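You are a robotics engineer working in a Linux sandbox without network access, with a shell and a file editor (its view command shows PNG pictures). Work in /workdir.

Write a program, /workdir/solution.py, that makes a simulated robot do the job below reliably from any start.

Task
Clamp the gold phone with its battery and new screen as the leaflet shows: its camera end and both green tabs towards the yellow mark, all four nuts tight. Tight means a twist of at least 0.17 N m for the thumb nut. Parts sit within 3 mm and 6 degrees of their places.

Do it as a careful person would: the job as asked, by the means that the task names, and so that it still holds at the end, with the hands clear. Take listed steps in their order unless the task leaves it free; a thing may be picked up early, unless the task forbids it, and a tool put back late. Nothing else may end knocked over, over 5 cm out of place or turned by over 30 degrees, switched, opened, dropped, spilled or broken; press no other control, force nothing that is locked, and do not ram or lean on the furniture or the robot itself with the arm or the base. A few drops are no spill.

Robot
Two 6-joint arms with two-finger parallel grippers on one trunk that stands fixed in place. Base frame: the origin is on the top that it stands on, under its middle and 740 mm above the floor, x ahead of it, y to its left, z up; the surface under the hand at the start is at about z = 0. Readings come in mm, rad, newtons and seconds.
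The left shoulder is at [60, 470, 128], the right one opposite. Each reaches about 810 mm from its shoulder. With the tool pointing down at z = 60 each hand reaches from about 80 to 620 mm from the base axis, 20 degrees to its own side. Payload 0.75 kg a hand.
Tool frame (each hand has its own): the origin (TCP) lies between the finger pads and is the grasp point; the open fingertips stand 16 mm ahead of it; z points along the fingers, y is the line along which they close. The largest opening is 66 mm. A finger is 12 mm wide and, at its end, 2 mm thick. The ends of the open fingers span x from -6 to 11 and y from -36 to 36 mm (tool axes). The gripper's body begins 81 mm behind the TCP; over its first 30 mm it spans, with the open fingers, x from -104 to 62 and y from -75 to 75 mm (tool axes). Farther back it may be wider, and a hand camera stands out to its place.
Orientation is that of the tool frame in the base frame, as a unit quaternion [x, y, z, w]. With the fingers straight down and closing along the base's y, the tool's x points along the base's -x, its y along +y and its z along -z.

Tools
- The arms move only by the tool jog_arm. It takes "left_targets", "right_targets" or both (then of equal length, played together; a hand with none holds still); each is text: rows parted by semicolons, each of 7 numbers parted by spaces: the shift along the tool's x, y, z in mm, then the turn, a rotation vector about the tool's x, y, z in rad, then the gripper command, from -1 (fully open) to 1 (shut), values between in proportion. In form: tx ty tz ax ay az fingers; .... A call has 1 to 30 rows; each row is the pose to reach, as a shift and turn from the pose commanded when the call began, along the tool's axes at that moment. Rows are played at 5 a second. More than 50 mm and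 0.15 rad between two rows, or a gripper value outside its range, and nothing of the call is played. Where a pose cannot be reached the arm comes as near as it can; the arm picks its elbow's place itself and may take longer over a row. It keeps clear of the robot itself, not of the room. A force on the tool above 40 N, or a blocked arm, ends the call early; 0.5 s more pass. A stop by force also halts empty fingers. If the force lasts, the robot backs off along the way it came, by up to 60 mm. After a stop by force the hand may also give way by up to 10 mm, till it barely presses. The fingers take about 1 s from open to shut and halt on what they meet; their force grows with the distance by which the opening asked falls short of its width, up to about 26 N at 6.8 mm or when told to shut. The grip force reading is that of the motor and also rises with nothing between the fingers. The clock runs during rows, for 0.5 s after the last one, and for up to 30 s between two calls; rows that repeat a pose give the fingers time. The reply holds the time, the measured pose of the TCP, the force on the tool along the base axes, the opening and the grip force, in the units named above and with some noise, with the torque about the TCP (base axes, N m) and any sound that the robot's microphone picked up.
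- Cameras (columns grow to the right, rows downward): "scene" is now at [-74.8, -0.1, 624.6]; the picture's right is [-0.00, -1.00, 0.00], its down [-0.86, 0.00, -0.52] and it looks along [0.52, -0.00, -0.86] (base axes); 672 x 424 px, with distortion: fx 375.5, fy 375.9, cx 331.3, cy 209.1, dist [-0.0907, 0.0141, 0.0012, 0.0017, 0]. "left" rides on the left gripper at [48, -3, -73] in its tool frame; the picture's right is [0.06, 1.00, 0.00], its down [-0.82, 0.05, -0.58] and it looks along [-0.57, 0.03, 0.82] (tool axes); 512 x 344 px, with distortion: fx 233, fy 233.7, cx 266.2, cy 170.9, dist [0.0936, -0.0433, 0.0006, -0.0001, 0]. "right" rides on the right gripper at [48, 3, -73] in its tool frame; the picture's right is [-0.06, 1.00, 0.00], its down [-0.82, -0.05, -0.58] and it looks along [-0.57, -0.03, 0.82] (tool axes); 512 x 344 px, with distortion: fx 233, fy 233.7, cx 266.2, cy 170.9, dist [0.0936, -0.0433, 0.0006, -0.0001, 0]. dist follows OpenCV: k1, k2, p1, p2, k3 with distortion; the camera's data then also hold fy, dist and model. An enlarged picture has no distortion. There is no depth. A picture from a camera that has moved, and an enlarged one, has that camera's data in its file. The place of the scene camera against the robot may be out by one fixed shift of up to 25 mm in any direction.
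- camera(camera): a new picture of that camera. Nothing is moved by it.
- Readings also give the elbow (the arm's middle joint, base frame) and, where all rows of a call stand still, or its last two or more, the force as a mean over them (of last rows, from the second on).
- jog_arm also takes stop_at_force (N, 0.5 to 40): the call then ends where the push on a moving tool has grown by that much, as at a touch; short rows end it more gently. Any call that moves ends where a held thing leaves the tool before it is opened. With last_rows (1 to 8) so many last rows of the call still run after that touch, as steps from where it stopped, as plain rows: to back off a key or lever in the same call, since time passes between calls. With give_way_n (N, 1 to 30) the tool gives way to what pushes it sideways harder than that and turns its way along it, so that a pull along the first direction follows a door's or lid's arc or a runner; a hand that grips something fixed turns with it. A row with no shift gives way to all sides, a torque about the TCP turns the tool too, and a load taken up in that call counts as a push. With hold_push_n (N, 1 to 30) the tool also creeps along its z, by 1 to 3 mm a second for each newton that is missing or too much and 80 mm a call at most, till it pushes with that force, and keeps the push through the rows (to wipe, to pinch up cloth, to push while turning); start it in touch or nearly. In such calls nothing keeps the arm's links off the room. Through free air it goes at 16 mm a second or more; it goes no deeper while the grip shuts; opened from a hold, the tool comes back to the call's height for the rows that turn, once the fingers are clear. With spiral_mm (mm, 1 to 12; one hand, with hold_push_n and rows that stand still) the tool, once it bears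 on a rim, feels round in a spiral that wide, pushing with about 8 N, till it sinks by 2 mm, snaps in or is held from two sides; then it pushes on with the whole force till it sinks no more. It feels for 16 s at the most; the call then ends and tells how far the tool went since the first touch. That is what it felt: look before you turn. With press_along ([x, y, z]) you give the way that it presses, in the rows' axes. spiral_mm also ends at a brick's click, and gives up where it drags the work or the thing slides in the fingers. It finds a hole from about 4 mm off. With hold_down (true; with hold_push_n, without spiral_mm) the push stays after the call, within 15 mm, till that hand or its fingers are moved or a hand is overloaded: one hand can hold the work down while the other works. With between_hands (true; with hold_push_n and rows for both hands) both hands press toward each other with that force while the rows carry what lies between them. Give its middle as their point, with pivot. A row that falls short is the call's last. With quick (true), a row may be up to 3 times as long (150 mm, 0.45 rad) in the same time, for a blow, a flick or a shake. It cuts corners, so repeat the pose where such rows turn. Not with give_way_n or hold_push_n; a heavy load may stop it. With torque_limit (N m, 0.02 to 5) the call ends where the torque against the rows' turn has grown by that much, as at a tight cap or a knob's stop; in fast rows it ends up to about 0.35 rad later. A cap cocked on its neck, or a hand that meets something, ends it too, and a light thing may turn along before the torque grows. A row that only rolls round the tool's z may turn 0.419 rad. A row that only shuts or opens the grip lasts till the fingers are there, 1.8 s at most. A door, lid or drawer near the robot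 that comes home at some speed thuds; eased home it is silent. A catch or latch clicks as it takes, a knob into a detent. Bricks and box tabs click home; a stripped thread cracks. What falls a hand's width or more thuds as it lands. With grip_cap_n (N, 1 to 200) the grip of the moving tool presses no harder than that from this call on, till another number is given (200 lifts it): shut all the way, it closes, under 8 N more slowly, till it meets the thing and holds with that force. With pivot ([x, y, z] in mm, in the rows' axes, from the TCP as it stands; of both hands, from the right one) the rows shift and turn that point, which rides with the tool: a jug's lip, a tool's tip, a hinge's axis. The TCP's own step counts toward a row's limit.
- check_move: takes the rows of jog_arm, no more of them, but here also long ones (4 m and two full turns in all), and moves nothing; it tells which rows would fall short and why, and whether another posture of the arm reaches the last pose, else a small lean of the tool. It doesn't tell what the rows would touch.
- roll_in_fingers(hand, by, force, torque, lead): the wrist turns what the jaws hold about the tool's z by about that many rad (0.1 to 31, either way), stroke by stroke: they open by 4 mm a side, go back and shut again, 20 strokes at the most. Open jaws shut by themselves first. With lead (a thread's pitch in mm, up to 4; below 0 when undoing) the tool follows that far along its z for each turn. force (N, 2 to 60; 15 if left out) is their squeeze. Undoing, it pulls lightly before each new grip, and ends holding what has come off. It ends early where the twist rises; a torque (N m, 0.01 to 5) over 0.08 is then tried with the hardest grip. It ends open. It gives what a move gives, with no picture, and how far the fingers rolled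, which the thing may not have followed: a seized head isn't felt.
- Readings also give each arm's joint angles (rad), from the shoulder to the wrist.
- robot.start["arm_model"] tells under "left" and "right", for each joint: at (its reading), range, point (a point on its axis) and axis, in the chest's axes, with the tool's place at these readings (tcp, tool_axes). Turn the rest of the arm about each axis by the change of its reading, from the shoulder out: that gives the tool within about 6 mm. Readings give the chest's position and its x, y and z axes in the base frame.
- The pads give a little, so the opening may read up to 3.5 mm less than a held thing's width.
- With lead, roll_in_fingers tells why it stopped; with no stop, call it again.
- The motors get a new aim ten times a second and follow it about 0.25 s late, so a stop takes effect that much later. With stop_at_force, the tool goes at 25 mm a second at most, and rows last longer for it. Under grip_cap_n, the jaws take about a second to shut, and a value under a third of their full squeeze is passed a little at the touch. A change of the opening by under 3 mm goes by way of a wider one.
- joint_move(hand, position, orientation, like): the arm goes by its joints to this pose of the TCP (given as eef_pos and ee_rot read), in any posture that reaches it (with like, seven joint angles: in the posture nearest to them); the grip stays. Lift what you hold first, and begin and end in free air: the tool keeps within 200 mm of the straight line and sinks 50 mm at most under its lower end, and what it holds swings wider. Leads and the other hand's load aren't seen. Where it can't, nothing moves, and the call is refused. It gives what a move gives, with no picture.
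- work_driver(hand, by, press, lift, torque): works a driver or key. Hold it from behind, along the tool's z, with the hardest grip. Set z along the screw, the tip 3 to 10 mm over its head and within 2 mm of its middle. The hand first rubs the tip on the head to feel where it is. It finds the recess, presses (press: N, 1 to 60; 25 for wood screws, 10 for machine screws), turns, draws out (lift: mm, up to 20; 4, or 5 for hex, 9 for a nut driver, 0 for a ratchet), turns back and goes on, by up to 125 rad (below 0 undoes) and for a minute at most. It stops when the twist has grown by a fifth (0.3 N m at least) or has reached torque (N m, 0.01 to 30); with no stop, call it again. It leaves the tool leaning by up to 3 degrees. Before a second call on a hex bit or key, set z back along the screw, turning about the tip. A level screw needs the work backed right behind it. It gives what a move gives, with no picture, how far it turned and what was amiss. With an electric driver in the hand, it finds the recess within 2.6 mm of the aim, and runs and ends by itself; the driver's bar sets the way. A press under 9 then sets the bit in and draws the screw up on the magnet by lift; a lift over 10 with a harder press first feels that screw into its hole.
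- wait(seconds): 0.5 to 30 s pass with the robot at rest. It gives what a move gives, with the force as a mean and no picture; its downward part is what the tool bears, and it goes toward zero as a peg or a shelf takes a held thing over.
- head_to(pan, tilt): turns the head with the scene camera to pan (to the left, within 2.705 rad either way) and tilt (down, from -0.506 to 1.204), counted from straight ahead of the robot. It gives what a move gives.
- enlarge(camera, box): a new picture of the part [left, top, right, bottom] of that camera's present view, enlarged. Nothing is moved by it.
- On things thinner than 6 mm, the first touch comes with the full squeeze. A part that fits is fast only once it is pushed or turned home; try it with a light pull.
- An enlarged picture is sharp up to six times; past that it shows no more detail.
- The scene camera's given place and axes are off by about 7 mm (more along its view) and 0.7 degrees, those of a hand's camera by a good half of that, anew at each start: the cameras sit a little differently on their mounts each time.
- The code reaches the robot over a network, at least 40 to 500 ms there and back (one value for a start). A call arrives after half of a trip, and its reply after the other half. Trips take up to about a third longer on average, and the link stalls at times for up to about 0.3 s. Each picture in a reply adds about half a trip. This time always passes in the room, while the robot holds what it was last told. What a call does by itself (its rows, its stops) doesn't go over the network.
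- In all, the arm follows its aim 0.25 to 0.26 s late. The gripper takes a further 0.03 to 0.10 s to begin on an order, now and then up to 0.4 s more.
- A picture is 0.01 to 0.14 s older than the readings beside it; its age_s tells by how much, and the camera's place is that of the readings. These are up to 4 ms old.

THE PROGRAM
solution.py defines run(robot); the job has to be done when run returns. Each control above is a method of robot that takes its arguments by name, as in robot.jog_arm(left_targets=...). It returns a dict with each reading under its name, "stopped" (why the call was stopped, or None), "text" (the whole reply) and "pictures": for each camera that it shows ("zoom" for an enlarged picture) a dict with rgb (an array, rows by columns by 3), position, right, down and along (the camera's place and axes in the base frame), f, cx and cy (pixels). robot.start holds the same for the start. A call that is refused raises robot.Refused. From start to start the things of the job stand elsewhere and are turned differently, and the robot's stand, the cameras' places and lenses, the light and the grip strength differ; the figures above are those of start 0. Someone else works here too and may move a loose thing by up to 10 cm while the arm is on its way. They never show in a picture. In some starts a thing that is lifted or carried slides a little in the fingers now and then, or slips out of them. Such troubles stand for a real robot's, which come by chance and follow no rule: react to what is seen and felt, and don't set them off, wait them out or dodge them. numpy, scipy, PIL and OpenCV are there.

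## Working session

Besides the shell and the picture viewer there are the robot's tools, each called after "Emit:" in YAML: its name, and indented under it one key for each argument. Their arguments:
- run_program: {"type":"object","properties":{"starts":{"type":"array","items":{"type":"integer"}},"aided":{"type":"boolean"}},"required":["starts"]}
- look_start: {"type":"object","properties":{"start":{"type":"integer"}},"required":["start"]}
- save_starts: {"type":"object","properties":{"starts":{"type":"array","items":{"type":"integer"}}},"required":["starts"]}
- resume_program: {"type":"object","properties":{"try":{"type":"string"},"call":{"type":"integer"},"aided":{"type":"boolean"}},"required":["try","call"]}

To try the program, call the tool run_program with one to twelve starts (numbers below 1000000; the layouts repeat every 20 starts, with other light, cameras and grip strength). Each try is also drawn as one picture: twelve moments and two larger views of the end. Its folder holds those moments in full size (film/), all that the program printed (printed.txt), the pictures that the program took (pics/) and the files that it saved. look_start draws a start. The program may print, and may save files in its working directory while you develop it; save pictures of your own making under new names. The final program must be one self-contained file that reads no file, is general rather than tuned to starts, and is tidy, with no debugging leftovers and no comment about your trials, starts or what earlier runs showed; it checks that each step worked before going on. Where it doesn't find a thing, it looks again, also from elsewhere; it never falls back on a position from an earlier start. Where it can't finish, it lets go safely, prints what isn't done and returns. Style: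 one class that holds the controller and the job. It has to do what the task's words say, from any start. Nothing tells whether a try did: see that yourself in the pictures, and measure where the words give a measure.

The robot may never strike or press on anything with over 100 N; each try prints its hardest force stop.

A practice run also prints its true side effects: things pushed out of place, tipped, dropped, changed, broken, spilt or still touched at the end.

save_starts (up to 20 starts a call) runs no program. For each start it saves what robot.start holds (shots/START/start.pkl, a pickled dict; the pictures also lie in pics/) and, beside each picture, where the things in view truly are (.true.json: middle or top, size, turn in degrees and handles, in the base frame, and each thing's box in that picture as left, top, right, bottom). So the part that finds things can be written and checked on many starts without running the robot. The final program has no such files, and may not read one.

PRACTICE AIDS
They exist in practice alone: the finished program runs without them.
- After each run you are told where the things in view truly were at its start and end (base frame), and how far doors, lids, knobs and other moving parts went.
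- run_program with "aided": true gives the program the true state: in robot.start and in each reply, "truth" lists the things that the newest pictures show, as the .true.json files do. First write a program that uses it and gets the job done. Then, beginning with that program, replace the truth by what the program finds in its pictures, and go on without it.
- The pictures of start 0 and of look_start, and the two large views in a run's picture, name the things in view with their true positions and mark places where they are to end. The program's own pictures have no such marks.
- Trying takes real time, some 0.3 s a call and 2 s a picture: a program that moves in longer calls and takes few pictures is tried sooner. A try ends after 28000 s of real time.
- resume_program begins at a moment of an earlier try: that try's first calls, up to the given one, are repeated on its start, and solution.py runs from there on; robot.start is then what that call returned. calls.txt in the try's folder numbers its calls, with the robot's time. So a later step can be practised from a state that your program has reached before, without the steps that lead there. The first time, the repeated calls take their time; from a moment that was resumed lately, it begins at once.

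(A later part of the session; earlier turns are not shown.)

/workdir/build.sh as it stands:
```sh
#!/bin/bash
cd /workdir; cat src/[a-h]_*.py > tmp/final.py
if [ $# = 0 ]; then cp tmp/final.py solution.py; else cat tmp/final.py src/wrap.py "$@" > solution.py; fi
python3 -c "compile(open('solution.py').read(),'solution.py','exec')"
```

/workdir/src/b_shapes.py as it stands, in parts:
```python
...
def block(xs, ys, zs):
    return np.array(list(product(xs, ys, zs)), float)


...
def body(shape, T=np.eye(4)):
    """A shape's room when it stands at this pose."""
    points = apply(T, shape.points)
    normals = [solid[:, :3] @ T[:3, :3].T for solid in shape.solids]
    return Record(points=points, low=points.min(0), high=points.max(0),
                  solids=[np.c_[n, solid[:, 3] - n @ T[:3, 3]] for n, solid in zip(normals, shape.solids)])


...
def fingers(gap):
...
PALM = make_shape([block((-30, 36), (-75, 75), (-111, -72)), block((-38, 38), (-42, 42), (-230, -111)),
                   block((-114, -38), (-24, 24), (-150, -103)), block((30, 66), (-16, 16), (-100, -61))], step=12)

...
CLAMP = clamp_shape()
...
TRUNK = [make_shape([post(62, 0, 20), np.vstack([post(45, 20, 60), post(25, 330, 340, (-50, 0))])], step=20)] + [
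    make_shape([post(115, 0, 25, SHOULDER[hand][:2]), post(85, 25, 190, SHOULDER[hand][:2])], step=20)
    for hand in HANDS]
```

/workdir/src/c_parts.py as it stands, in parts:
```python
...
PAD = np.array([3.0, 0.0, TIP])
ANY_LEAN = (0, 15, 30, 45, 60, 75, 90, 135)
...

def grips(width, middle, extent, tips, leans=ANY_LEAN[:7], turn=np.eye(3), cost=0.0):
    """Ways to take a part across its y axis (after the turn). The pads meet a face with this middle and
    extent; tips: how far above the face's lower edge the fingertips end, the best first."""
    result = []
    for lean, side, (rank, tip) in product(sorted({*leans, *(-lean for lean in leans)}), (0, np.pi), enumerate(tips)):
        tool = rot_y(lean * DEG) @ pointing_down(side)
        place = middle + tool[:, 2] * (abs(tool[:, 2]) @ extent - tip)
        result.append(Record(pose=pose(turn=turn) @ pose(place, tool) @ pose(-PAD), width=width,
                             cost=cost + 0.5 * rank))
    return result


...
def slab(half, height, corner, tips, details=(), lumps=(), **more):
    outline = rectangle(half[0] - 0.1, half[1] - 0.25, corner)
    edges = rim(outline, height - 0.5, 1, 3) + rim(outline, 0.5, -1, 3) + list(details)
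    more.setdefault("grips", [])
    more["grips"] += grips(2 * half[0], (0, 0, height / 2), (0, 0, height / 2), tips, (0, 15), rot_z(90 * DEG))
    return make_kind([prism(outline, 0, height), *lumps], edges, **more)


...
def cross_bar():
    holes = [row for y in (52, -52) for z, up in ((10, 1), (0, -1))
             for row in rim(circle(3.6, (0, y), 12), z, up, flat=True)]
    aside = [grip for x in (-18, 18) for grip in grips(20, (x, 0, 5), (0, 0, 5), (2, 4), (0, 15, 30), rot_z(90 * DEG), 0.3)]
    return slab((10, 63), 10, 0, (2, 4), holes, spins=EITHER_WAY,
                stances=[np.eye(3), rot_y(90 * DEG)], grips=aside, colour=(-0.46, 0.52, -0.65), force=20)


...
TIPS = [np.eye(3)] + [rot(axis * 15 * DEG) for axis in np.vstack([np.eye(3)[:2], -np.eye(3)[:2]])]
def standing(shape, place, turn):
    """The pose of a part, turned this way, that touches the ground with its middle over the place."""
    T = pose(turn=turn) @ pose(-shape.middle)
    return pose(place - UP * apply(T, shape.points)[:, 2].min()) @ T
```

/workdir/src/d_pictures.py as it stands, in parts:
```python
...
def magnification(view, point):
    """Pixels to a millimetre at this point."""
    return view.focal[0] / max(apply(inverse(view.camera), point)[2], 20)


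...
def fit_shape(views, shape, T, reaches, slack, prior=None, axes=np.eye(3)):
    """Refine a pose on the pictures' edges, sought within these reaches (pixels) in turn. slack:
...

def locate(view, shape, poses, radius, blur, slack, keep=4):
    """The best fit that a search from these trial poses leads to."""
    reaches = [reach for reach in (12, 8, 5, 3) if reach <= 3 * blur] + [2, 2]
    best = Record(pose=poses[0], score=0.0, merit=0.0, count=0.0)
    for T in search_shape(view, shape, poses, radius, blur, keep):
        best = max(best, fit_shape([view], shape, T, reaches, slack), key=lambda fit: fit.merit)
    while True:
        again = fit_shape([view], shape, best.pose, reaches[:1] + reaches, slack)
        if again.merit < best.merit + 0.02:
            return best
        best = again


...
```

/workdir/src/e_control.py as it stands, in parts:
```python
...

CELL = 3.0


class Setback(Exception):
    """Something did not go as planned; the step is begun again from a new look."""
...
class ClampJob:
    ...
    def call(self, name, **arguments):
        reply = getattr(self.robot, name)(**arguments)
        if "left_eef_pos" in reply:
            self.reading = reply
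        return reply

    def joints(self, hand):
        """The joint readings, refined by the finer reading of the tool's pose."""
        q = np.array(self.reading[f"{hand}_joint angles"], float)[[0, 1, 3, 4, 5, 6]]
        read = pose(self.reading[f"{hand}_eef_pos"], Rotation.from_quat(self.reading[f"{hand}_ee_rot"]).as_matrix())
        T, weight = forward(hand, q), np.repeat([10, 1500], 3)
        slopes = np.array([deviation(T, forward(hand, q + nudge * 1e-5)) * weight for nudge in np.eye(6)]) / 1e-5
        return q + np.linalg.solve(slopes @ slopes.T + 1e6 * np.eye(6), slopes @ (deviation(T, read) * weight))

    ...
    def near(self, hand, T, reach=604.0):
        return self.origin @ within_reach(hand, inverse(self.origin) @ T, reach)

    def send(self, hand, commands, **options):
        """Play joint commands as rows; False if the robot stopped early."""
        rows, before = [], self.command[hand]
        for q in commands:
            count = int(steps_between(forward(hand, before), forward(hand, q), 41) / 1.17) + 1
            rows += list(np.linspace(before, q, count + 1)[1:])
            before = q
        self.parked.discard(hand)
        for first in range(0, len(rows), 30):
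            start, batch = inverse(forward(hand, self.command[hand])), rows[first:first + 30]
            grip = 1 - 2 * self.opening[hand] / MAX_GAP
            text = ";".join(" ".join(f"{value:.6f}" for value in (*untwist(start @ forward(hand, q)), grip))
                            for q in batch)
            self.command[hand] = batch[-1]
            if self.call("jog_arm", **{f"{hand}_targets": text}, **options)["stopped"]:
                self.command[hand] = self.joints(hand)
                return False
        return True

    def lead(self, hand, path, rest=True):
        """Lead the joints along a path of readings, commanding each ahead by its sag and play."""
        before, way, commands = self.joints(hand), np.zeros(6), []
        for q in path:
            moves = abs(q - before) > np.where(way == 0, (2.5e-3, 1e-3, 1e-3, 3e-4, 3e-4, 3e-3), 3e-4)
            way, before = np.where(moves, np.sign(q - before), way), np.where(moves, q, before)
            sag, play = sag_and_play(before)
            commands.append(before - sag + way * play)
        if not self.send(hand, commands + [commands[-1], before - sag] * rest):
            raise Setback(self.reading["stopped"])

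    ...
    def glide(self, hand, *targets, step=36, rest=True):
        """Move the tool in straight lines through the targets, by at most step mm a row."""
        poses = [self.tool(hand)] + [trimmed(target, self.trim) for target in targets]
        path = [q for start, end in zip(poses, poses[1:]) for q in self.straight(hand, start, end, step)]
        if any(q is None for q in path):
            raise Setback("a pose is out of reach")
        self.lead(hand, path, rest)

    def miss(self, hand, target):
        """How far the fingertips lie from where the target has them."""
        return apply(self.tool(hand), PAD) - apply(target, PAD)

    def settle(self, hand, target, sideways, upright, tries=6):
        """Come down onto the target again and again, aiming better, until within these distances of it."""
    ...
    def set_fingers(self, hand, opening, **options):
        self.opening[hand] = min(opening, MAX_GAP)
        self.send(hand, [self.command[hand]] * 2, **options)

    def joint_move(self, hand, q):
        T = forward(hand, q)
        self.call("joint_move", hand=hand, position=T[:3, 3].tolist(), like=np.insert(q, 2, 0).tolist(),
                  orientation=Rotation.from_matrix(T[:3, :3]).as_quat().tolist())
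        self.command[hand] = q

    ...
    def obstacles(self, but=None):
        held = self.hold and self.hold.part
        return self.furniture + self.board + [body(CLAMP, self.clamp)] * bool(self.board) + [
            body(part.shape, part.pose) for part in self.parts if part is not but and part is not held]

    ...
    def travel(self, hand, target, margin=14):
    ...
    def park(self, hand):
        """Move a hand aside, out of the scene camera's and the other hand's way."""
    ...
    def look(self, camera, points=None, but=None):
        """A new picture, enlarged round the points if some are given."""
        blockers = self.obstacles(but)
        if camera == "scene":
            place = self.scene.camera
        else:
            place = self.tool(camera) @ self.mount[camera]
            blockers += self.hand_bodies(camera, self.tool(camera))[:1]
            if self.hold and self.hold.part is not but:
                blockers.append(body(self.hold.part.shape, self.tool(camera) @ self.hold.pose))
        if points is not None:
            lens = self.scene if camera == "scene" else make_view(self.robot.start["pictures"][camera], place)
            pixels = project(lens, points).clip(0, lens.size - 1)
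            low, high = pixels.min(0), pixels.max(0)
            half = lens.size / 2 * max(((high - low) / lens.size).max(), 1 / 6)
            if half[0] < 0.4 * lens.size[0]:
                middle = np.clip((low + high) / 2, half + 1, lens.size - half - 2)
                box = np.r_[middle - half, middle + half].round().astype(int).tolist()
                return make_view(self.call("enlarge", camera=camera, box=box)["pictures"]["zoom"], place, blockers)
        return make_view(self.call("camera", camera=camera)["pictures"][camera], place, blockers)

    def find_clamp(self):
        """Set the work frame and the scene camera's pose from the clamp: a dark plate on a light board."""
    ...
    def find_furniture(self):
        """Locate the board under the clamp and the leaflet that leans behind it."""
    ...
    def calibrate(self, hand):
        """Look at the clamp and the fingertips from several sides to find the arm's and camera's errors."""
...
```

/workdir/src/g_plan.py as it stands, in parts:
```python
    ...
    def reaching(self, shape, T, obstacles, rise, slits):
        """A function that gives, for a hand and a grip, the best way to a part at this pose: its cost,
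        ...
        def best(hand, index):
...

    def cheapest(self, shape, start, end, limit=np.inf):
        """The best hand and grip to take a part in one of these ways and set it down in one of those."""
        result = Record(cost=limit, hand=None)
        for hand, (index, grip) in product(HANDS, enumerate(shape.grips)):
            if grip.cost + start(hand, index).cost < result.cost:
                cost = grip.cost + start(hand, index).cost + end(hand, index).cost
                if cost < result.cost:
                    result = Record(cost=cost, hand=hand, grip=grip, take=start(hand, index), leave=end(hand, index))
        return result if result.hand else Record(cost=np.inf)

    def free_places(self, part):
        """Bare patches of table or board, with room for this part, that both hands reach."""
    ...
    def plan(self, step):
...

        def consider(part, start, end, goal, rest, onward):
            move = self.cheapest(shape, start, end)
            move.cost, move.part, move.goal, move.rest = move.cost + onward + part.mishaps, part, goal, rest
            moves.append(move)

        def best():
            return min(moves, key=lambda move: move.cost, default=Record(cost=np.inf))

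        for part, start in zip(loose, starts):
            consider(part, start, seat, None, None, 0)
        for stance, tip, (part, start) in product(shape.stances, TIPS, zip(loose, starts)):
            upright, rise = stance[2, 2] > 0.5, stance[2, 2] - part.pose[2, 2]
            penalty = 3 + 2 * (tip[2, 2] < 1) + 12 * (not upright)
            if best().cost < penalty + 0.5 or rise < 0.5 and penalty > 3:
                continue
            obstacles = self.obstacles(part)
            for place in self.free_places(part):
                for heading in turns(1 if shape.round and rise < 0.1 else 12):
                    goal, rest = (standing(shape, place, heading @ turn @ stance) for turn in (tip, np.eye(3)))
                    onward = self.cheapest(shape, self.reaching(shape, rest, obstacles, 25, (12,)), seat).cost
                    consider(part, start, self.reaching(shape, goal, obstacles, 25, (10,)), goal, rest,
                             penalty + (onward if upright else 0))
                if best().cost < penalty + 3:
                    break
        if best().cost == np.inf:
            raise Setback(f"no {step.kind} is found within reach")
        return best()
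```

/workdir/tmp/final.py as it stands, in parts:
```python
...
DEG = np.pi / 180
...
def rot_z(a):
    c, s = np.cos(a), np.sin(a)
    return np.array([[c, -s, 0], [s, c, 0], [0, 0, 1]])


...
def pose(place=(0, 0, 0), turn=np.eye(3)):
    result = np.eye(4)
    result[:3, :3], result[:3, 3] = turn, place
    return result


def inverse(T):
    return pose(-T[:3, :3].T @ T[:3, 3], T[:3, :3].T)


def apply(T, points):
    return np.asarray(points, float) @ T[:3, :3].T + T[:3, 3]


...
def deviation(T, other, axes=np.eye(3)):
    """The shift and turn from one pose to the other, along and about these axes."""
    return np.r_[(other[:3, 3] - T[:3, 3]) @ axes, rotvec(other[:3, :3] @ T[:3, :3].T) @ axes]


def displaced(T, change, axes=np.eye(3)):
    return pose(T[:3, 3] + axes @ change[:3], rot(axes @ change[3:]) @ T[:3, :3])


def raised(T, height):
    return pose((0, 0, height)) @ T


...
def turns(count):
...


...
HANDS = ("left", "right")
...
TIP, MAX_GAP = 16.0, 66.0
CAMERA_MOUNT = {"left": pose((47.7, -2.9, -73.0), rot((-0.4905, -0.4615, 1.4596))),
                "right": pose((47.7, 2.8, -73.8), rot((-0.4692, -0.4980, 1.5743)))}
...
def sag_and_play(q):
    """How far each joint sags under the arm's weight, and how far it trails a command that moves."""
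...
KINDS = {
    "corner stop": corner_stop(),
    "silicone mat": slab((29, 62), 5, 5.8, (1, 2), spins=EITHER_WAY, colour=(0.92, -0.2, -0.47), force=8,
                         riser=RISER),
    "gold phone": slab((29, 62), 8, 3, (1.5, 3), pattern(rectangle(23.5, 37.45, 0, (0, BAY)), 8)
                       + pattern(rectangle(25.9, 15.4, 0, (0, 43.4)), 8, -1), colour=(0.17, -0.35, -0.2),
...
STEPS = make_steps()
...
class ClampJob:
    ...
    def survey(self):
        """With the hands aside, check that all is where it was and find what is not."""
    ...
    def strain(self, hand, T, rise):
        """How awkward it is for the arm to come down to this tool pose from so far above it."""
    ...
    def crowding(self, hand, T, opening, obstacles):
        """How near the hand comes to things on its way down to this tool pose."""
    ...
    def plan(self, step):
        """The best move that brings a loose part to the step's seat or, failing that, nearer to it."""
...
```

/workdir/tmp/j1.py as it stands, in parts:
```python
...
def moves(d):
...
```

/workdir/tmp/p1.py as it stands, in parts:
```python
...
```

View /workdir/tmp/a.png

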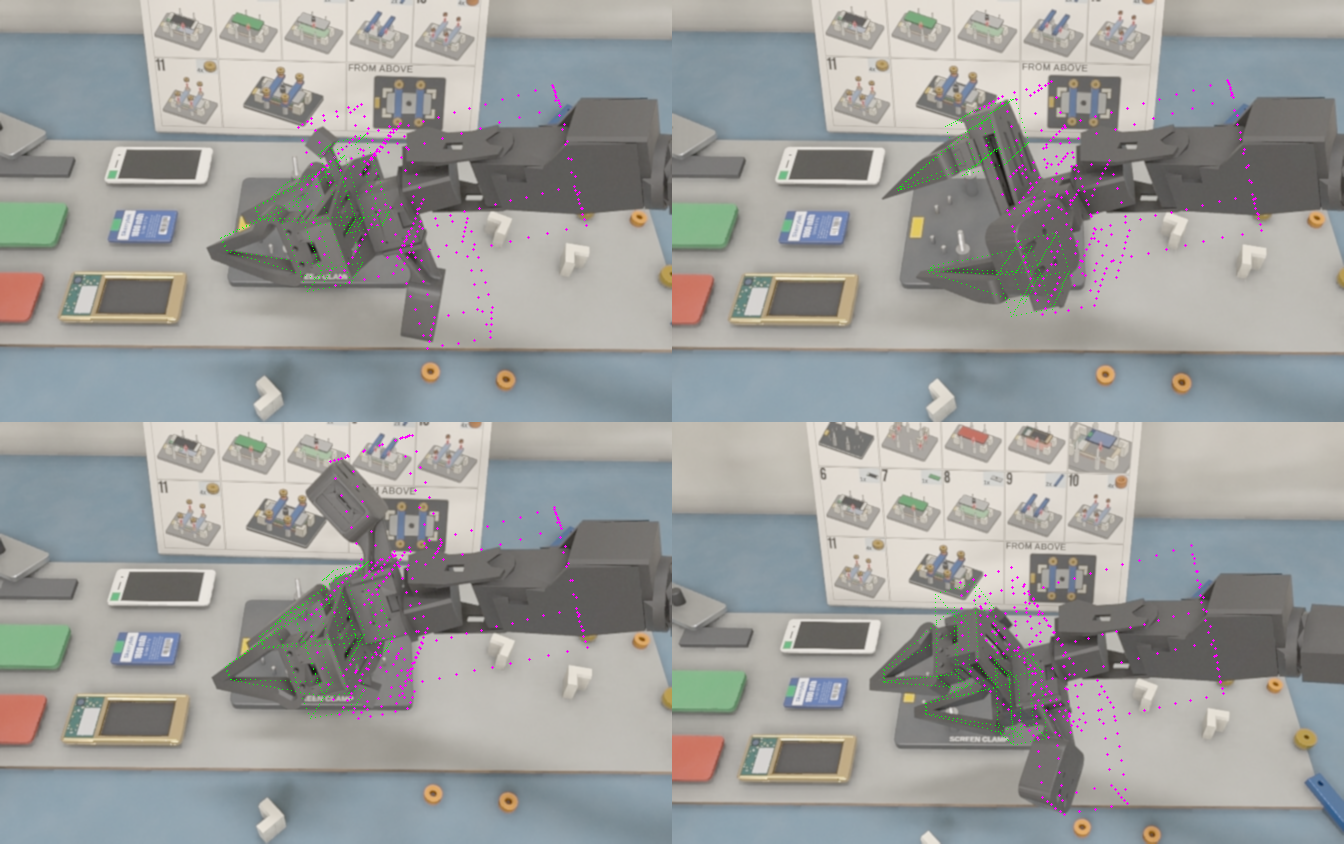

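```bash
cd /workdir && python3 - <<'E'
s=open('src/b_shapes.py').read()
s=s.replace("block((-114, -38), (-24, 24), (-150, -103))","block((-106, -38), (-24, 24), (-125, -82))")
open('src/b_shapes.py','w').write(s)
s=open('src/c_parts.py').read()
s=s.replace("turn=np.eye(3), cost=0.0):","turn=np.eye(3), cost=0.0, pad=PAD):").replace("pose(place, tool) @ pose(-PAD)","pose(place, tool) @ pose(-np.array(pad))")
s=s.replace("""    more["grips"] += grips(2 * half[0], (0, 0, height / 2), (0, 0, height / 2), tips, (0, 15), rot_z(90 * DEG))""","""    middle = (0, 0, height / 2)
    more["grips"] += grips(2 * half[0], middle, middle, tips, (0, 15), rot_z(90 * DEG), pad=(-1, 0, TIP))""")
s=s.replace("""    aside = [grip for x in (-18, 18) for grip in grips(20, (x, 0, 5), (0, 0, 5), (2, 4), (0, 15, 30), rot_z(90 * DEG), 0.3)]""","""    aside = [grip for x in (-40, -18, 18, 40)
             for grip in grips(20, (x, 0, 5), (0, 0, 5), (2, 4), ANY_LEAN[:4], rot_z(90 * DEG), (x / 28) ** 2)]""")
open('src/c_parts.py','w').write(s)
s=open('src/g_plan.py').read()
a=s.index("        for stance, tip, (part, start)"); b=s.index("        if best().cost == np.inf")
s=s[:a]+"""        for stance, (part, start), tip in product(shape.stances, zip(loose, starts), TIPS):
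            upright, rise, tipped = stance[2, 2] > 0.5, stance[2, 2] - part.pose[2, 2], tip[2, 2] < 1
            penalty = 3 + 2 * tipped + (0 if upright else 12 if rise > 0.5 else 20)
            if best().cost < penalty + 0.5 or rise < (0.5 if tipped else -0.3):
                continue
            obstacles = self.obstacles(part)
            for place in self.free_places(part):
                for heading in turns(1 if shape.round and upright and not tipped else 12):
                    goal, rest = (standing(shape, place, heading @ turn @ stance) for turn in (tip, np.eye(3)))
                    move = self.cheapest(shape, start, self.reaching(shape, goal, obstacles, 25, (10,)))
                    if upright and move.cost + penalty < best().cost:
                        move.cost += self.cheapest(shape, self.reaching(shape, rest, obstacles, 25, (12,)), seat).cost
                    consider(move, part, penalty, goal, rest)
                if best().cost < penalty + 3:
                    break
"""+s[b:]
a=s.index("        def consider("); b=s.index("        def best():\n            return min(moves")
s=s[:a]+"""        def consider(move, part, penalty, goal=None, rest=None):
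            move.cost, move.part, move.goal, move.rest = move.cost + penalty + part.mishaps, part, goal, rest
            moves.append(move)

"""+s[b:]
s=s.replace("consider(part, start, seat, None, None, 0)","consider(self.cheapest(shape, start, seat), part, 0)")
s=s.replace("def cheapest(self, shape, start, end, limit=np.inf):","def cheapest(self, shape, start, end):").replace("result = Record(cost=limit, hand=None)","result = Record(cost=np.inf)").replace("return result if result.hand else Record(cost=np.inf)","return result")
open('src/g_plan.py','w').write(s)
E
(timeout 570 python3 tmp/p1.py 2 4 0 > tmp/o1.txt 2>&1 &  timeout 570 python3 tmp/p1.py 9 3 1 > tmp/o2.txt 2>&1; wait); cat tmp/o1.txt tmp/o2.txt
```

```text
2 18 4 stoR0.0(1,0) stoR0.0(1,0) stoL0.1(1,0) stoR1.2(15,15) matL0.0(0,0) phoL0.0(0,0) batL0.1(2,0) scrL0.0(0,0) padL0.0(0,0) plaL0.1(5,0) barR0.4(0,0) barR1.8(15,15) rinR0.0(0,0) rinR0.1(0,0) rinL0.4(0,0) rinL*23.0(2,0) rinR5.8(47,45) nutR0.0(0,0) nutL0.1(0,0) nutR0.1(1,0) nutR0.5(15,15)
4 36 17 stoR0.0(1,0) stoR0.2(1,0) stoR*3.1(1,0) stoL0.1(0,0) stoR*3.1(1,0) stoL0.0(0,0) matL0.0(0,0) phoL0.0(0,0) batL0.1(0,0) scrL0.0(0,0) padL0.0(0,0) plaL0.1(9,0) barR0.9(13,15) barR*4.1(0,0) barL0.7(0,0) rinL0.0(1,0) rinL0.5(15,15) rinR2.5(30,30) rinR0.8(15,15) nutL0.1(0,0) nutR2.0(30,30) nutR0.8(15,15) nutL*8.7(30,45) nutL0.0(0,0)
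0 16 5 stoR0.0(1,0) stoR0.3(0,0) stoL0.1(1,0) stoR*3.1(1,0) stoL0.0(0,0) matL0.0(0,0) phoL0.0(0,0) batL0.1(0,0) scrL0.0(0,0) padL0.0(0,0) plaL0.1(10,0) barR0.9(7,15) barR*3.5(7,0) barL0.4(0,0) rinL0.0(0,0) rinL0.5(15,15) rinR2.5(30,30) rinR0.9(15,15) nutR0.3(0,0) nutL1.9(30,30) nutR0.8(15,15) nutR0.8(15,15)
9 12 3 stoR0.0(1,0) stoR0.1(1,0) stoL0.0(0,0) stoL2.8(15,15) matL0.0(0,0) phoL0.0(0,0) batL0.1(0,0) scrL0.0(0,0) padL0.0(0,0) plaL0.2(12,0) barR0.9(2,0) barR*5.1(15,15) barL0.4(0,0) rinL0.0(0,0) rinL0.5(15,15) rinR1.5(2,30) rinR0.6(15,15) nutR0.1(1,0) nutR1.9(30,30) nutR0.6(15,15) nutR0.6(15,15)
3 13 2 stoR0.0(0,0) stoR0.0(0,0) stoR1.4(15,15) stoR*8.8(30,45) stoL0.0(0,0) matL0.0(0,0) phoL0.0(0,0) batL0.1(0,0) scrL0.0(0,0) padL0.0(0,0) plaL0.1(6,0) barR0.5(1,0) barR0.7(1,0) rinR0.0(0,0) rinR0.1(0,0) rinL0.0(0,0) rinR0.8(21,15) nutR0.0(0,0) nutL0.1(0,0) nutR0.1(0,0) nutR4.4(44,45)
1 14 3 stoR0.0(1,0) stoR0.1(1,0) stoR*3.1(1,0) stoL0.0(0,0) stoR*3.0(1,0) stoL0.0(0,0) matL0.0(0,0) phoL0.0(0,0) batL0.1(0,0) scrL0.0(0,0) padL0.0(0,0) plaL0.1(7,0) barR0.9(13,15) barL2.4(30,30) rinR0.1(0,0) rinR0.6(15,15) rinR2.4(30,30) rinR0.7(15,15) nutL0.0(0,0) nutL0.0(0,0) nutR0.7(15,15) nutR4.1(44,45)
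```

```bash
cd /workdir && cat > src/h_job.py <<'E'

    # ------------------------------------------------------------ handling a part

    def sight(self, hand, part, doubt, slack, axes=np.eye(3)):
        """Fit a part, which may lie so many mm from where it is thought to, to a picture from the hand."""
        shape, room = part.shape, body(part.shape, part.pose)
        view = self.look(hand, block(*zip(room.low - doubt, room.high + doubt)), part)
        scale = magnification(view, apply(part.pose, shape.middle))
        fit = fit_shape([view], shape, part.pose, (3 * scale // 2, 4, 3, 2, 2), slack, axes=axes)
        if fit.score < 0.7:
            axis = axes[:, np.argmax(slack[3:])] * max(slack[3:])
            trials = [displaced(part.pose, np.r_[0, 0, 0, axis * k]) for k in np.linspace(-1.5, 1.5, 7)]
            found = locate(view, shape, trials, doubt * scale, max(2, scale), slack, axes=axes)
            fit = found if found.score > fit.score + 0.05 else fit
        return fit

    def sight_clamp(self, hand):
        """Locate the clamp afresh from where the hand is; that also takes up what is left of the arm's errors."""
        view = self.look(hand, but=self)
        fit = fit_shape([view], CLAMP, self.clamp, (5, 3, 2, 1.5), (1.5, 1.5, 0.7, 0.003, 0.003, 0.01))
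        if fit.score < 0.4:
            raise Setback("the clamp is not where it was")
        self.move_clamp(fit.pose)

    def move_clamp(self, T):
        for part in self.parts:
            if part.step:
                part.pose = T @ inverse(self.clamp) @ part.pose
        self.clamp = T

    def check_grip(self, hand, width):
        if not -4.5 < self.reading[f"{hand}_finger_gap"] - width < 2.5:
            raise Setback("the fingers do not hold the part as they should")

    def check_hold(self, hand):
        """See how the part sits in the fingers now."""
        hold, tool = self.hold, self.tool(hand)
        self.check_grip(hand, hold.width)
        hold.part.pose = tool @ hold.pose
        fit = self.sight(hand, hold.part, 8, (2, 0.7, 2, 0.02, 0.15, 0.02), tool[:3, :3])
        if fit.score < 0.35:
            raise Setback("the part in the fingers can't be made out")
        hold.part.pose, hold.pose = fit.pose, inverse(tool) @ fit.pose

    def pick(self, move):
        """Look at the part from above and take it; False if what is seen calls for a new plan."""
        hand, part, grip = move.hand, move.part, move.take.spin @ move.grip.pose
        planned, self.opening[hand] = part.pose @ grip, move.take.opening
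        self.travel(hand, self.near(hand, raised(planned, HOVER)))
        fit = self.sight(hand, part, 14, (8, 8, 1.5 if part.shape.radius < 30 else 5, 0.08, 0.08, 0.1))
        if fit.score < 0.45:
            self.parts.remove(part)
            raise Setback(f"the {part.kind} is not where it was")
        part.pose, target = fit.pose, fit.pose @ grip
        cost = self.strain(hand, target, 25) + self.crowding(hand, target, move.take.opening, self.obstacles(part))
        if cost > move.take.cost + 2:
            return False
        self.glide(hand, self.near(hand, raised(target, 25)), raised(target, 5), step=12, rest=False)
        self.settle(hand, target, 1.3, 0.8)
        self.set_fingers(hand, 0, grip_cap_n=part.shape.force)
        self.hold = Record(hand=hand, part=part, width=move.grip.width, source=part.pose,
                           pose=inverse(self.tool(hand)) @ part.pose)
        self.hold.pose[1, 3] -= apply(self.hold.pose @ grip, PAD)[1]
        self.check_grip(hand, move.grip.width)
        self.glide(hand, raised(target, 25), step=10, rest=False)
        return True

    def carry(self, hand, goal, height):
        """Bring the held part over its goal and see how it sits in the fingers."""
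        self.travel(hand, self.near(hand, raised(goal @ inverse(self.hold.pose), height)))
        self.check_hold(hand)

    def release(self, hand, opening):
        part, tool = self.hold.part, self.tool(hand)
        part.pose, self.hold = tool @ self.hold.pose, None
        self.set_fingers(hand, opening)
        self.trim = np.zeros(3)
        self.glide(hand, self.near(hand, raised(tool, HOVER)), step=12)

    def set_down(self, hand, goal, opening):
        self.carry(hand, goal, 25)
        target = goal @ inverse(self.hold.pose)
        self.glide(hand, raised(target, 5), step=10, rest=False)
        self.glide(hand, raised(target, -0.7), step=3)
        self.release(hand, opening)

    def sink(self, hand, target, height):
        """Lower the tool to this height over the target; False if something holds it up."""
        self.glide(hand, raised(target, height), step=3)
        return self.miss(hand, target)[2] < height + 2.3

    def insert(self, hand, step, spin):
        """Feed the held part into its seat; each time that it catches, draw back and aim a little aside."""
        seat = self.clamp @ step.seat @ spin
        for aside in SEEK:
            target = pose(aside) @ seat @ inverse(self.hold.pose)
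            self.settle(hand, raised(target, step.entry + 2.5), 0.5, 1.0, 4)
            first = max(step.entry - 5, step.drop - 1)
            free = self.sink(hand, target, first)
            self.check_hold(hand)
            slant = (apply(self.hold.part.pose, self.hold.part.shape.points)
                     - apply(seat, self.hold.part.shape.points))[:, 2].max()
            if free and slant < first + 3:
                heights = np.linspace(first, step.drop - 1, int(np.ceil((first - step.drop + 1) / 8)) + 1)[1:]
                if all(self.sink(hand, target, height) for height in heights):
                    return
            self.glide(hand, raised(target, step.entry + 4), step=6, rest=False)
        raise Setback(f"the {step.kind} does not go in")

    def seat(self, move, step):
        hand, part, spin = move.hand, move.part, move.leave.spin
        self.carry(hand, self.clamp @ step.seat @ spin, step.entry + 14)
        self.sight_clamp(hand)
        self.insert(hand, step, spin)
        self.release(hand, move.leave.opening)
        seat = part.pose = self.clamp @ step.seat @ spin
        fit = self.sight(hand, part, 6, (2, 2, 2, 0.05, 0.05, 0.06))
        part.pose, off = fit.pose, deviation(seat, fit.pose)
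        if fit.score < 0.35 or np.hypot(*off[:2]) > 2.5 or off[2] > 2.5 or np.linalg.norm(off[3:]) > 0.08:
            raise Setback(f"the {step.kind} does not sit as it should")
        part.step = step

    # ------------------------------------------------------------ the job

    def get_ready(self):
        for hand in HANDS:
            self.park(hand)
        for pan, tilt in ((0, 0.95), (0.15, 0.9), (-0.15, 1.0)):
            self.call("head_to", pan=pan, tilt=tilt)
            if self.find_clamp() and self.find_furniture():
                break
        else:
            raise Setback("the clamp is not found")
        self.survey()
        for hand in HANDS:
            if not self.calibrate(hand):
                raise Setback(f"the {hand} hand's camera does not make out the clamp")

    def recover(self):
        """Put back what is held, then take a new look at the table."""
        if self.hold:
            hand, part = self.hold.hand, self.hold.part
            if self.reading[f"{hand}_finger_gap"] > 5:
                self.set_down(hand, self.hold.source, self.hold.width + 10)
                part.mishaps += 1
            else:
                self.hold = None
                self.parts.remove(part)
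        self.survey()

    def advance(self, step):
        """Make one move towards a step's end."""
        move = self.plan(step)
        if not self.pick(move):
            return
        if move.goal is None:
            self.seat(move, step)
        else:
            self.set_down(move.hand, move.goal @ move.leave.spin, move.leave.opening)
            move.part.pose = move.rest

    def carry_out(self, step):
        for _ in range(12):
            try:
                self.advance(step)
            except Setback as setback:
                print(f"Trying again: {setback}.")
                self.recover()
            if any(part.step is step for part in self.parts):
                return
        raise Setback(f"the {step.kind} could not be placed")

    def run(self):
        try:
            self.get_ready()
            for step in STEPS:
                self.carry_out(step)
        except Setback as setback:
            print(f"Not done: {setback}.")


def run(robot):
    ClampJob(robot).run()
E
python3 - <<'E'
s=open('/workdir/src/e_control.py').read()
s=s.replace("CELL = 3.0\n","""CELL, HOVER = 3.0, 45.0
SEEK = [np.zeros(3)] * 2 + [turn @ (radius, 0, 0) for radius in (1.1, 2.2) for turn in turns(5)]
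""")
s=s.replace("""            half = lens.size / 2 * max(((high - low) / lens.size).max(), 1 / 6)""","""            half = lens.size / 2 * max(*((high - low) / lens.size), magnification(lens, points.mean(0)) / 4.5, 1 / 6)""")
s=s.replace("[body(CLAMP, self.clamp)] * bool(self.board) + [","[body(CLAMP, self.clamp)] * bool(self.board and but is not self) + [")
s=s.replace("""                self.command[hand] = self.joints(hand)
                return False
        return True""","""                reason, q = self.reading["stopped"], self.joints(hand)
                self.joint_move(hand, q - sag_and_play(q)[0])
                return reason
        return None""").replace('"""Play joint commands as rows; False if the robot stopped early."""','"""Play joint commands as rows; if the robot stops early, tell why."""')
s=s.replace("""        if not self.send(hand, commands + [commands[-1], before - sag] * rest):
            raise Setback(self.reading["stopped"])""","""        stopped = self.send(hand, commands + [commands[-1], before - sag] * rest)
        if stopped:
            raise Setback(stopped)""")
open('/workdir/src/e_control.py','w').write(s)
s=open('/workdir/src/d_pictures.py').read()
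s=s.replace("def locate(view, shape, poses, radius, blur, slack, keep=4):","def locate(view, shape, poses, radius, blur, slack, keep=4, axes=np.eye(3)):").replace("T, reaches, slack), key","T, reaches, slack, axes=axes), key").replace("reaches[:1] + reaches, slack)","reaches[:1] + reaches, slack, axes=axes)")
open('/workdir/src/d_pictures.py','w').write(s)
s=open('/workdir/src/h_job.py').read()
s=s.replace("self.parts.remove(part)","self.forget(part)")
s=s.replace("    def sight(self","""    def forget(self, part):
        self.parts = [other for other in self.parts if other is not part]

    def sight(self""",1)
open('/workdir/src/h_job.py','w').write(s)
E
cat > src/wrap.py <<'E'


# ======== dev wrapper
import pickle, time, traceback, base64, zlib
np.set_printoptions(precision=2, suppress=True, linewidth=250)
DEV=open('dev.txt','w')
class Logged:
    def __init__(s, robot):
        s.r=robot; s.start=robot.start; s.Refused=robot.Refused; s.f=open('log.pkl','wb'); s.n=0; s.put(('start',{},robot.start))
    def put(s,e):
        r={k:v for k,v in e[2].items() if k!='pictures'}; r['pictures']={k:{a:b for a,b in p.items() if a!='rgb'} for k,p in e[2].get('pictures',{}).items()}
        pickle.dump((e[0],e[1],r),s.f); s.f.flush()
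    def __getattr__(s,name):
        def f(**k):
            try: r=getattr(s.r,name)(**k)
            except s.Refused as e:
                s.n+=1; s.put((name,k,{'refused':str(e)})); note(None,'REFUSED',name,e); raise
            s.n+=1; s.put((name,k,r))
            if r.get('stopped'): note(None,'STOPPED',s.n,r['stopped'])
            return r
        return f
def note(j,*a):
    print(*([f"[{j.robot.n} {j.reading['time_s']:.0f}s]"] if j else []),*[round(float(x),2) if isinstance(x,(float,np.floating)) else x for x in a],file=DEV,flush=True)
def dv(a,b,axes=np.eye(3)): d=deviation(a,b,axes); return np.r_[d[:3],np.degrees(d[3:])].round(1)
def after(name,fn,before=lambda *a,**k:None):
    old=getattr(ClampJob,name)
    def new(j,*a,**k):
        b=before(j,*a,**k)
        try: r=old(j,*a,**k)
        except Setback as e:
            if not getattr(e,'told',0): e.told=1; note(j,'SETBACK in',name,e)
            raise
        fn(j,b,r,*a,**k); return r
    setattr(ClampJob,name,new)
def dump(j):
    d={k:v for k,v in vars(j).items() if k not in('robot','reading','scene','chart','parts','hold','furniture','board')}
    d['parts']=[dict(vars(p),shape=None,step=[s is p.step for s in STEPS].index(True) if p.step else None) for p in j.parts]
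    d['hold']=j.hold and dict(vars(j.hold),part=[p is j.hold.part for p in j.parts].index(True))
    d['scene']={k:v for k,v in vars(j.scene).items() if k in('camera','size','centre','focal','distortion')}; d['furniture']=j.furniture[:1]; d['board']=j.board
    return d
def restore(j,d):
    d=dict(d); d['parts']=[Record(**dict(p,shape=KINDS[p['kind']],step=None if p['step'] is None else STEPS[p['step']])) for p in d['parts']]
    d['hold']=d['hold'] and Record(**dict(d['hold'],part=d['parts'][d['hold']['part']])); d['scene']=Record(**d['scene'])
    d['furniture']=d['furniture']+[body(s,d['origin']) for s in TRUNK]; vars(j).update(d)
STATES=open('states.pkl','wb'); FITS=open('fits.pkl','wb')
def keep(j,*a): pickle.dump((j.robot.n,dump(j)),STATES); STATES.flush()
def lean(T): return round(float(np.degrees(np.arccos(-T[2,2]))))
def fitnote(j,T0,fit,hand,part,doubt,slack,axes=np.eye(3)):
    note(j,'  sight',part.kind,'score',fit.score,'n',round(fit.count),dv(T0,fit.pose,axes)); pickle.dump((j.robot.n,part.kind,T0,fit.pose,j.tool(hand)@j.mount[hand],j.tool(hand),j.reading[hand+'_finger_gap'],bool(j.hold),fit.score),FITS); FITS.flush()
after('plan',lambda j,b,m,step:note(j,'PLAN',[s is step for s in STEPS].index(True),step.kind,m.hand,'cost',m.cost,'at',apply(inverse(j.origin),m.part.pose[:3,3]).round(),'tilt',180-lean(m.part.pose),'lean',lean(m.part.pose@m.take.spin@m.grip.pose),lean(m.grip.pose),'seat' if m.goal is None else apply(inverse(j.origin),m.goal[:3,3]).round()),keep)
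after('sight',fitnote,lambda j,h,p,*a,**k:p.pose)
after('sight_clamp',lambda j,b,r,h:note(j,'  clamp',dv(np.eye(4),j.clamp)))
after('settle',lambda j,b,r,h,T,*a:note(j,'  settle',r,j.robot.n-b,'miss',j.miss(h,T),'trim',j.trim),lambda j,*a:j.robot.n)
after('sink',lambda j,b,r,h,T,z:note(j,'  sink',r,z,'miss',j.miss(h,raised(T,z)),'F',j.reading[h+'_wrist_force']))
after('set_fingers',lambda j,b,r,h,o,**k:note(j,'  fingers',o,'gap',j.reading[h+'_finger_gap'],'force',j.reading[h+'_gripper_force']))
after('survey',lambda j,b,r:note(j,'SURVEY',len(j.parts)))
after('calibrate',lambda j,b,r,h:note(j,'CAL',h,r,len(j.sightings),np.degrees(j.offsets[h]),dv(CAMERA_MOUNT[h],j.mount[h]),inverse(j.origin)[:3,3]))
for _n in ('pick','seat','set_down','insert','advance','recover'): after(_n,lambda *a,**k:None)
def run(robot):
    j=ClampJob(Logged(robot))
    try: main(j)
    except Exception: note(j,traceback.format_exc()); print('CRASH',traceback.format_exc()[-300:])
    note(j,'END'); keep(j)
def main(j): j.run()
E
cat > src/exp5.py <<'E'
def main(j):
    j.get_ready()
    for step in STEPS[:6]: j.carry_out(step)
E
./build.sh src/exp5.py
```

```text
(no output)
```

Emit:
run_program:
  starts: [0,2]
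  aided: true

```text
start 0: the program ran to its end; ended at 1262 s after 548 calls; force stops 0; side effects: none; picture: runs/016_start0/film.png
truly, at the start (base frame, mm): corner stop middle [167.0, 97.0, 14.0], turned -136.0 degrees; corner stop middle [368.0, -148.0, 22.0], turned -116.0 degrees; corner stop middle [435.0, -394.0, 14.0], turned -113.0 degrees; corner stop middle [326.0, -230.0, 22.0], turned -11.0 degrees; silicone mat middle [277.0, 411.0, 19.0], turned -90.0 degrees; blue battery middle [372.0, 256.0, 18.0], turned -90.0 degrees; gold phone body middle [277.0, 256.0, 20.0], turned -90.0 degrees; new screen middle [467.0, 256.0, 18.0], turned -90.0 degrees; foam pad middle [372.0, 411.0, 20.0], turned -90.0 degrees; pressure plate middle [528.0, 479.0, 22.0], turned -118.0 degrees; cross bar middle [205.0, -360.0, 10.0], turned 27.0 degrees; cross bar middle [537.0, -239.0, 11.0], turned 141.0 degrees; buffer ring middle [474.0, -167.0, 13.0], turned -7.0 degrees; buffer ring middle [192.0, -142.0, 5.0], turned -178.0 degrees; buffer ring middle [200.0, -66.0, 5.0], turned -180.0 degrees; buffer ring middle [393.0, -320.0, 13.0], turned 119.0 degrees
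truly, at the end (base frame, mm): corner stop middle [345.0, 112.0, 34.0], turned 90.0 degrees; corner stop middle [345.0, -9.0, 34.0], turned 180.0 degrees; corner stop middle [400.0, -10.0, 34.0], turned -90.0 degrees; corner stop middle [400.0, 112.0, 34.0], turned 0.0 degrees; silicone mat middle [266.0, 422.0, 19.0], turned -89.0 degrees; blue battery middle [372.0, 256.0, 18.0], turned -90.0 degrees; gold phone body middle [277.0, 256.0, 20.0], turned -90.0 degrees; new screen middle [467.0, 256.0, 18.0], turned -90.0 degrees; foam pad middle [372.0, 411.0, 20.0], turned -90.0 degrees; pressure plate middle [528.0, 479.0, 22.0], turned -118.0 degrees; cross bar middle [205.0, -360.0, 10.0], turned 27.0 degrees; cross bar middle [538.0, -239.0, 11.0], turned 141.0 degrees; buffer ring middle [474.0, -167.0, 13.0], turned -7.0 degrees; buffer ring middle [192.0, -142.0, 5.0], turned -178.0 degrees; buffer ring middle [200.0, -66.0, 5.0], turned -180.0 degrees; buffer ring middle [393.0, -320.0, 13.0], turned 119.0 degrees
Trying again: the clamp is not where it was.
Trying again: the clamp is not where it was.
Trying again: the clamp is not where it was.
Trying again: the clamp is not where it was.
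Trying again: the clamp is not where it was.
Trying again: the clamp is not where it was.
Trying again: the clamp is not where it was.
Trying again: the clamp is not where it was.
Trying again: the clamp is not where it was.
Trying again: the clamp is not where it was.
Trying again: the clamp is not where it was.
Trying again: the clamp is not where it was.
Trying again: the clamp is not where it was.
Trying again: the clamp is not where it was.
Trying again: the clamp is not where it was.
Trying again: the clamp is not where it was.
CRASH ~~~~^^^
  File "solution.py", line 1468, in main
    for step in STEPS[:6]: j.carry_out(step)
                           ~~~~~~~~~~~^^^^^^
  File "solution.py", line 1389, in carry_out
    raise Setback(f"the {step.kind} could not be placed")
<run_path>.Setback: the silicone mat could not be placed

start 2: the program ran to its end; ended at 2560 s after 1422 calls; force stops 0; side effects: none; picture: runs/016_start2/film.png
truly, at the start (base frame, mm): corner stop middle [361.0, -379.0, 22.0], turned -165.0 degrees; corner stop middle [106.0, -107.0, 14.0], turned 29.0 degrees; corner stop middle [453.0, -414.0, 14.0], turned 163.0 degrees; corner stop middle [426.0, -325.0, 22.0], turned 6.0 degrees; silicone mat middle [227.0, 361.0, 19.0], turned -90.0 degrees; blue battery middle [322.0, 206.0, 18.0], turned -90.0 degrees; gold phone body middle [227.0, 206.0, 20.0], turned -90.0 degrees; new screen middle [417.0, 206.0, 18.0], turned -90.0 degrees; foam pad middle [322.0, 361.0, 20.0], turned -90.0 degrees; pressure plate middle [503.0, 351.0, 19.0], turned 62.0 degrees; cross bar middle [378.0, -200.0, 13.0], turned 90.0 degrees; cross bar middle [559.0, -276.0, 5.0], turned -157.0 degrees; buffer ring middle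 [166.0, 19.0, 8.0], turned -85.0 degrees; buffer ring middle [425.0, 17.0, 13.0], turned 122.0 degrees; buffer ring middle [422.0, -177.0, 13.0], turned -58.0 degrees; buffer ring middle [225.0, -323.0, 13.0], turned 132.0 degrees
truly, at the end (base frame, mm): corner stop middle [351.0, -60.0, 34.0], turned -90.0 degrees; corner stop middle [350.0, 62.0, 34.0], turned 1.0 degrees; corner stop middle [295.0, -59.0, 34.0], turned 180.0 degrees; corner stop middle [419.0, -330.0, 22.0], turned 6.0 degrees; silicone mat middle [227.0, 361.0, 19.0], turned -90.0 degrees; blue battery middle [322.0, 206.0, 18.0], turned -90.0 degrees; gold phone body middle [227.0, 206.0, 20.0], turned -90.0 degrees; new screen middle [417.0, 206.0, 18.0], turned -90.0 degrees; foam pad middle [322.0, 361.0, 20.0], turned -90.0 degrees; pressure plate middle [505.0, 351.0, 19.0], turned 62.0 degrees; cross bar middle [378.0, -200.0, 13.0], turned 90.0 degrees; cross bar middle [559.0, -276.0, 5.0], turned -157.0 degrees; buffer ring middle [166.0, 19.0, 8.0], turned -85.0 degrees; buffer ring middle [425.0, 17.0, 13.0], turned 122.0 degrees; buffer ring middle [422.0, -177.0, 13.0], turned -58.0 degrees; buffer ring middle [225.0, -323.0, 13.0], turned 132.0 degrees
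Trying again: the corner stop does not go in.
Trying again: the corner stop does not go in.
Trying again: the corner stop does not go in.
Trying again: the corner stop does not go in.
Trying again: the corner stop does not go in.
Trying again: the corner stop does not go in.
Trying again: the corner stop does not go in.
Trying again: the corner stop does not go in.
Trying again: the corner stop does not go in.
Trying again: the corner stop does not go in.
Trying again: the corner stop does not go in.
Trying again: the corner stop does not go in.
CRASH  ~~~~^^^
  File "solution.py", line 1468, in main
    for step in STEPS[:6]: j.carry_out(step)
                           ~~~~~~~~~~~^^^^^^
  File "solution.py", line 1389, in carry_out
    raise Setback(f"the {step.kind} could not be placed")
<run_path>.Setback: the corner stop could not be placed
```

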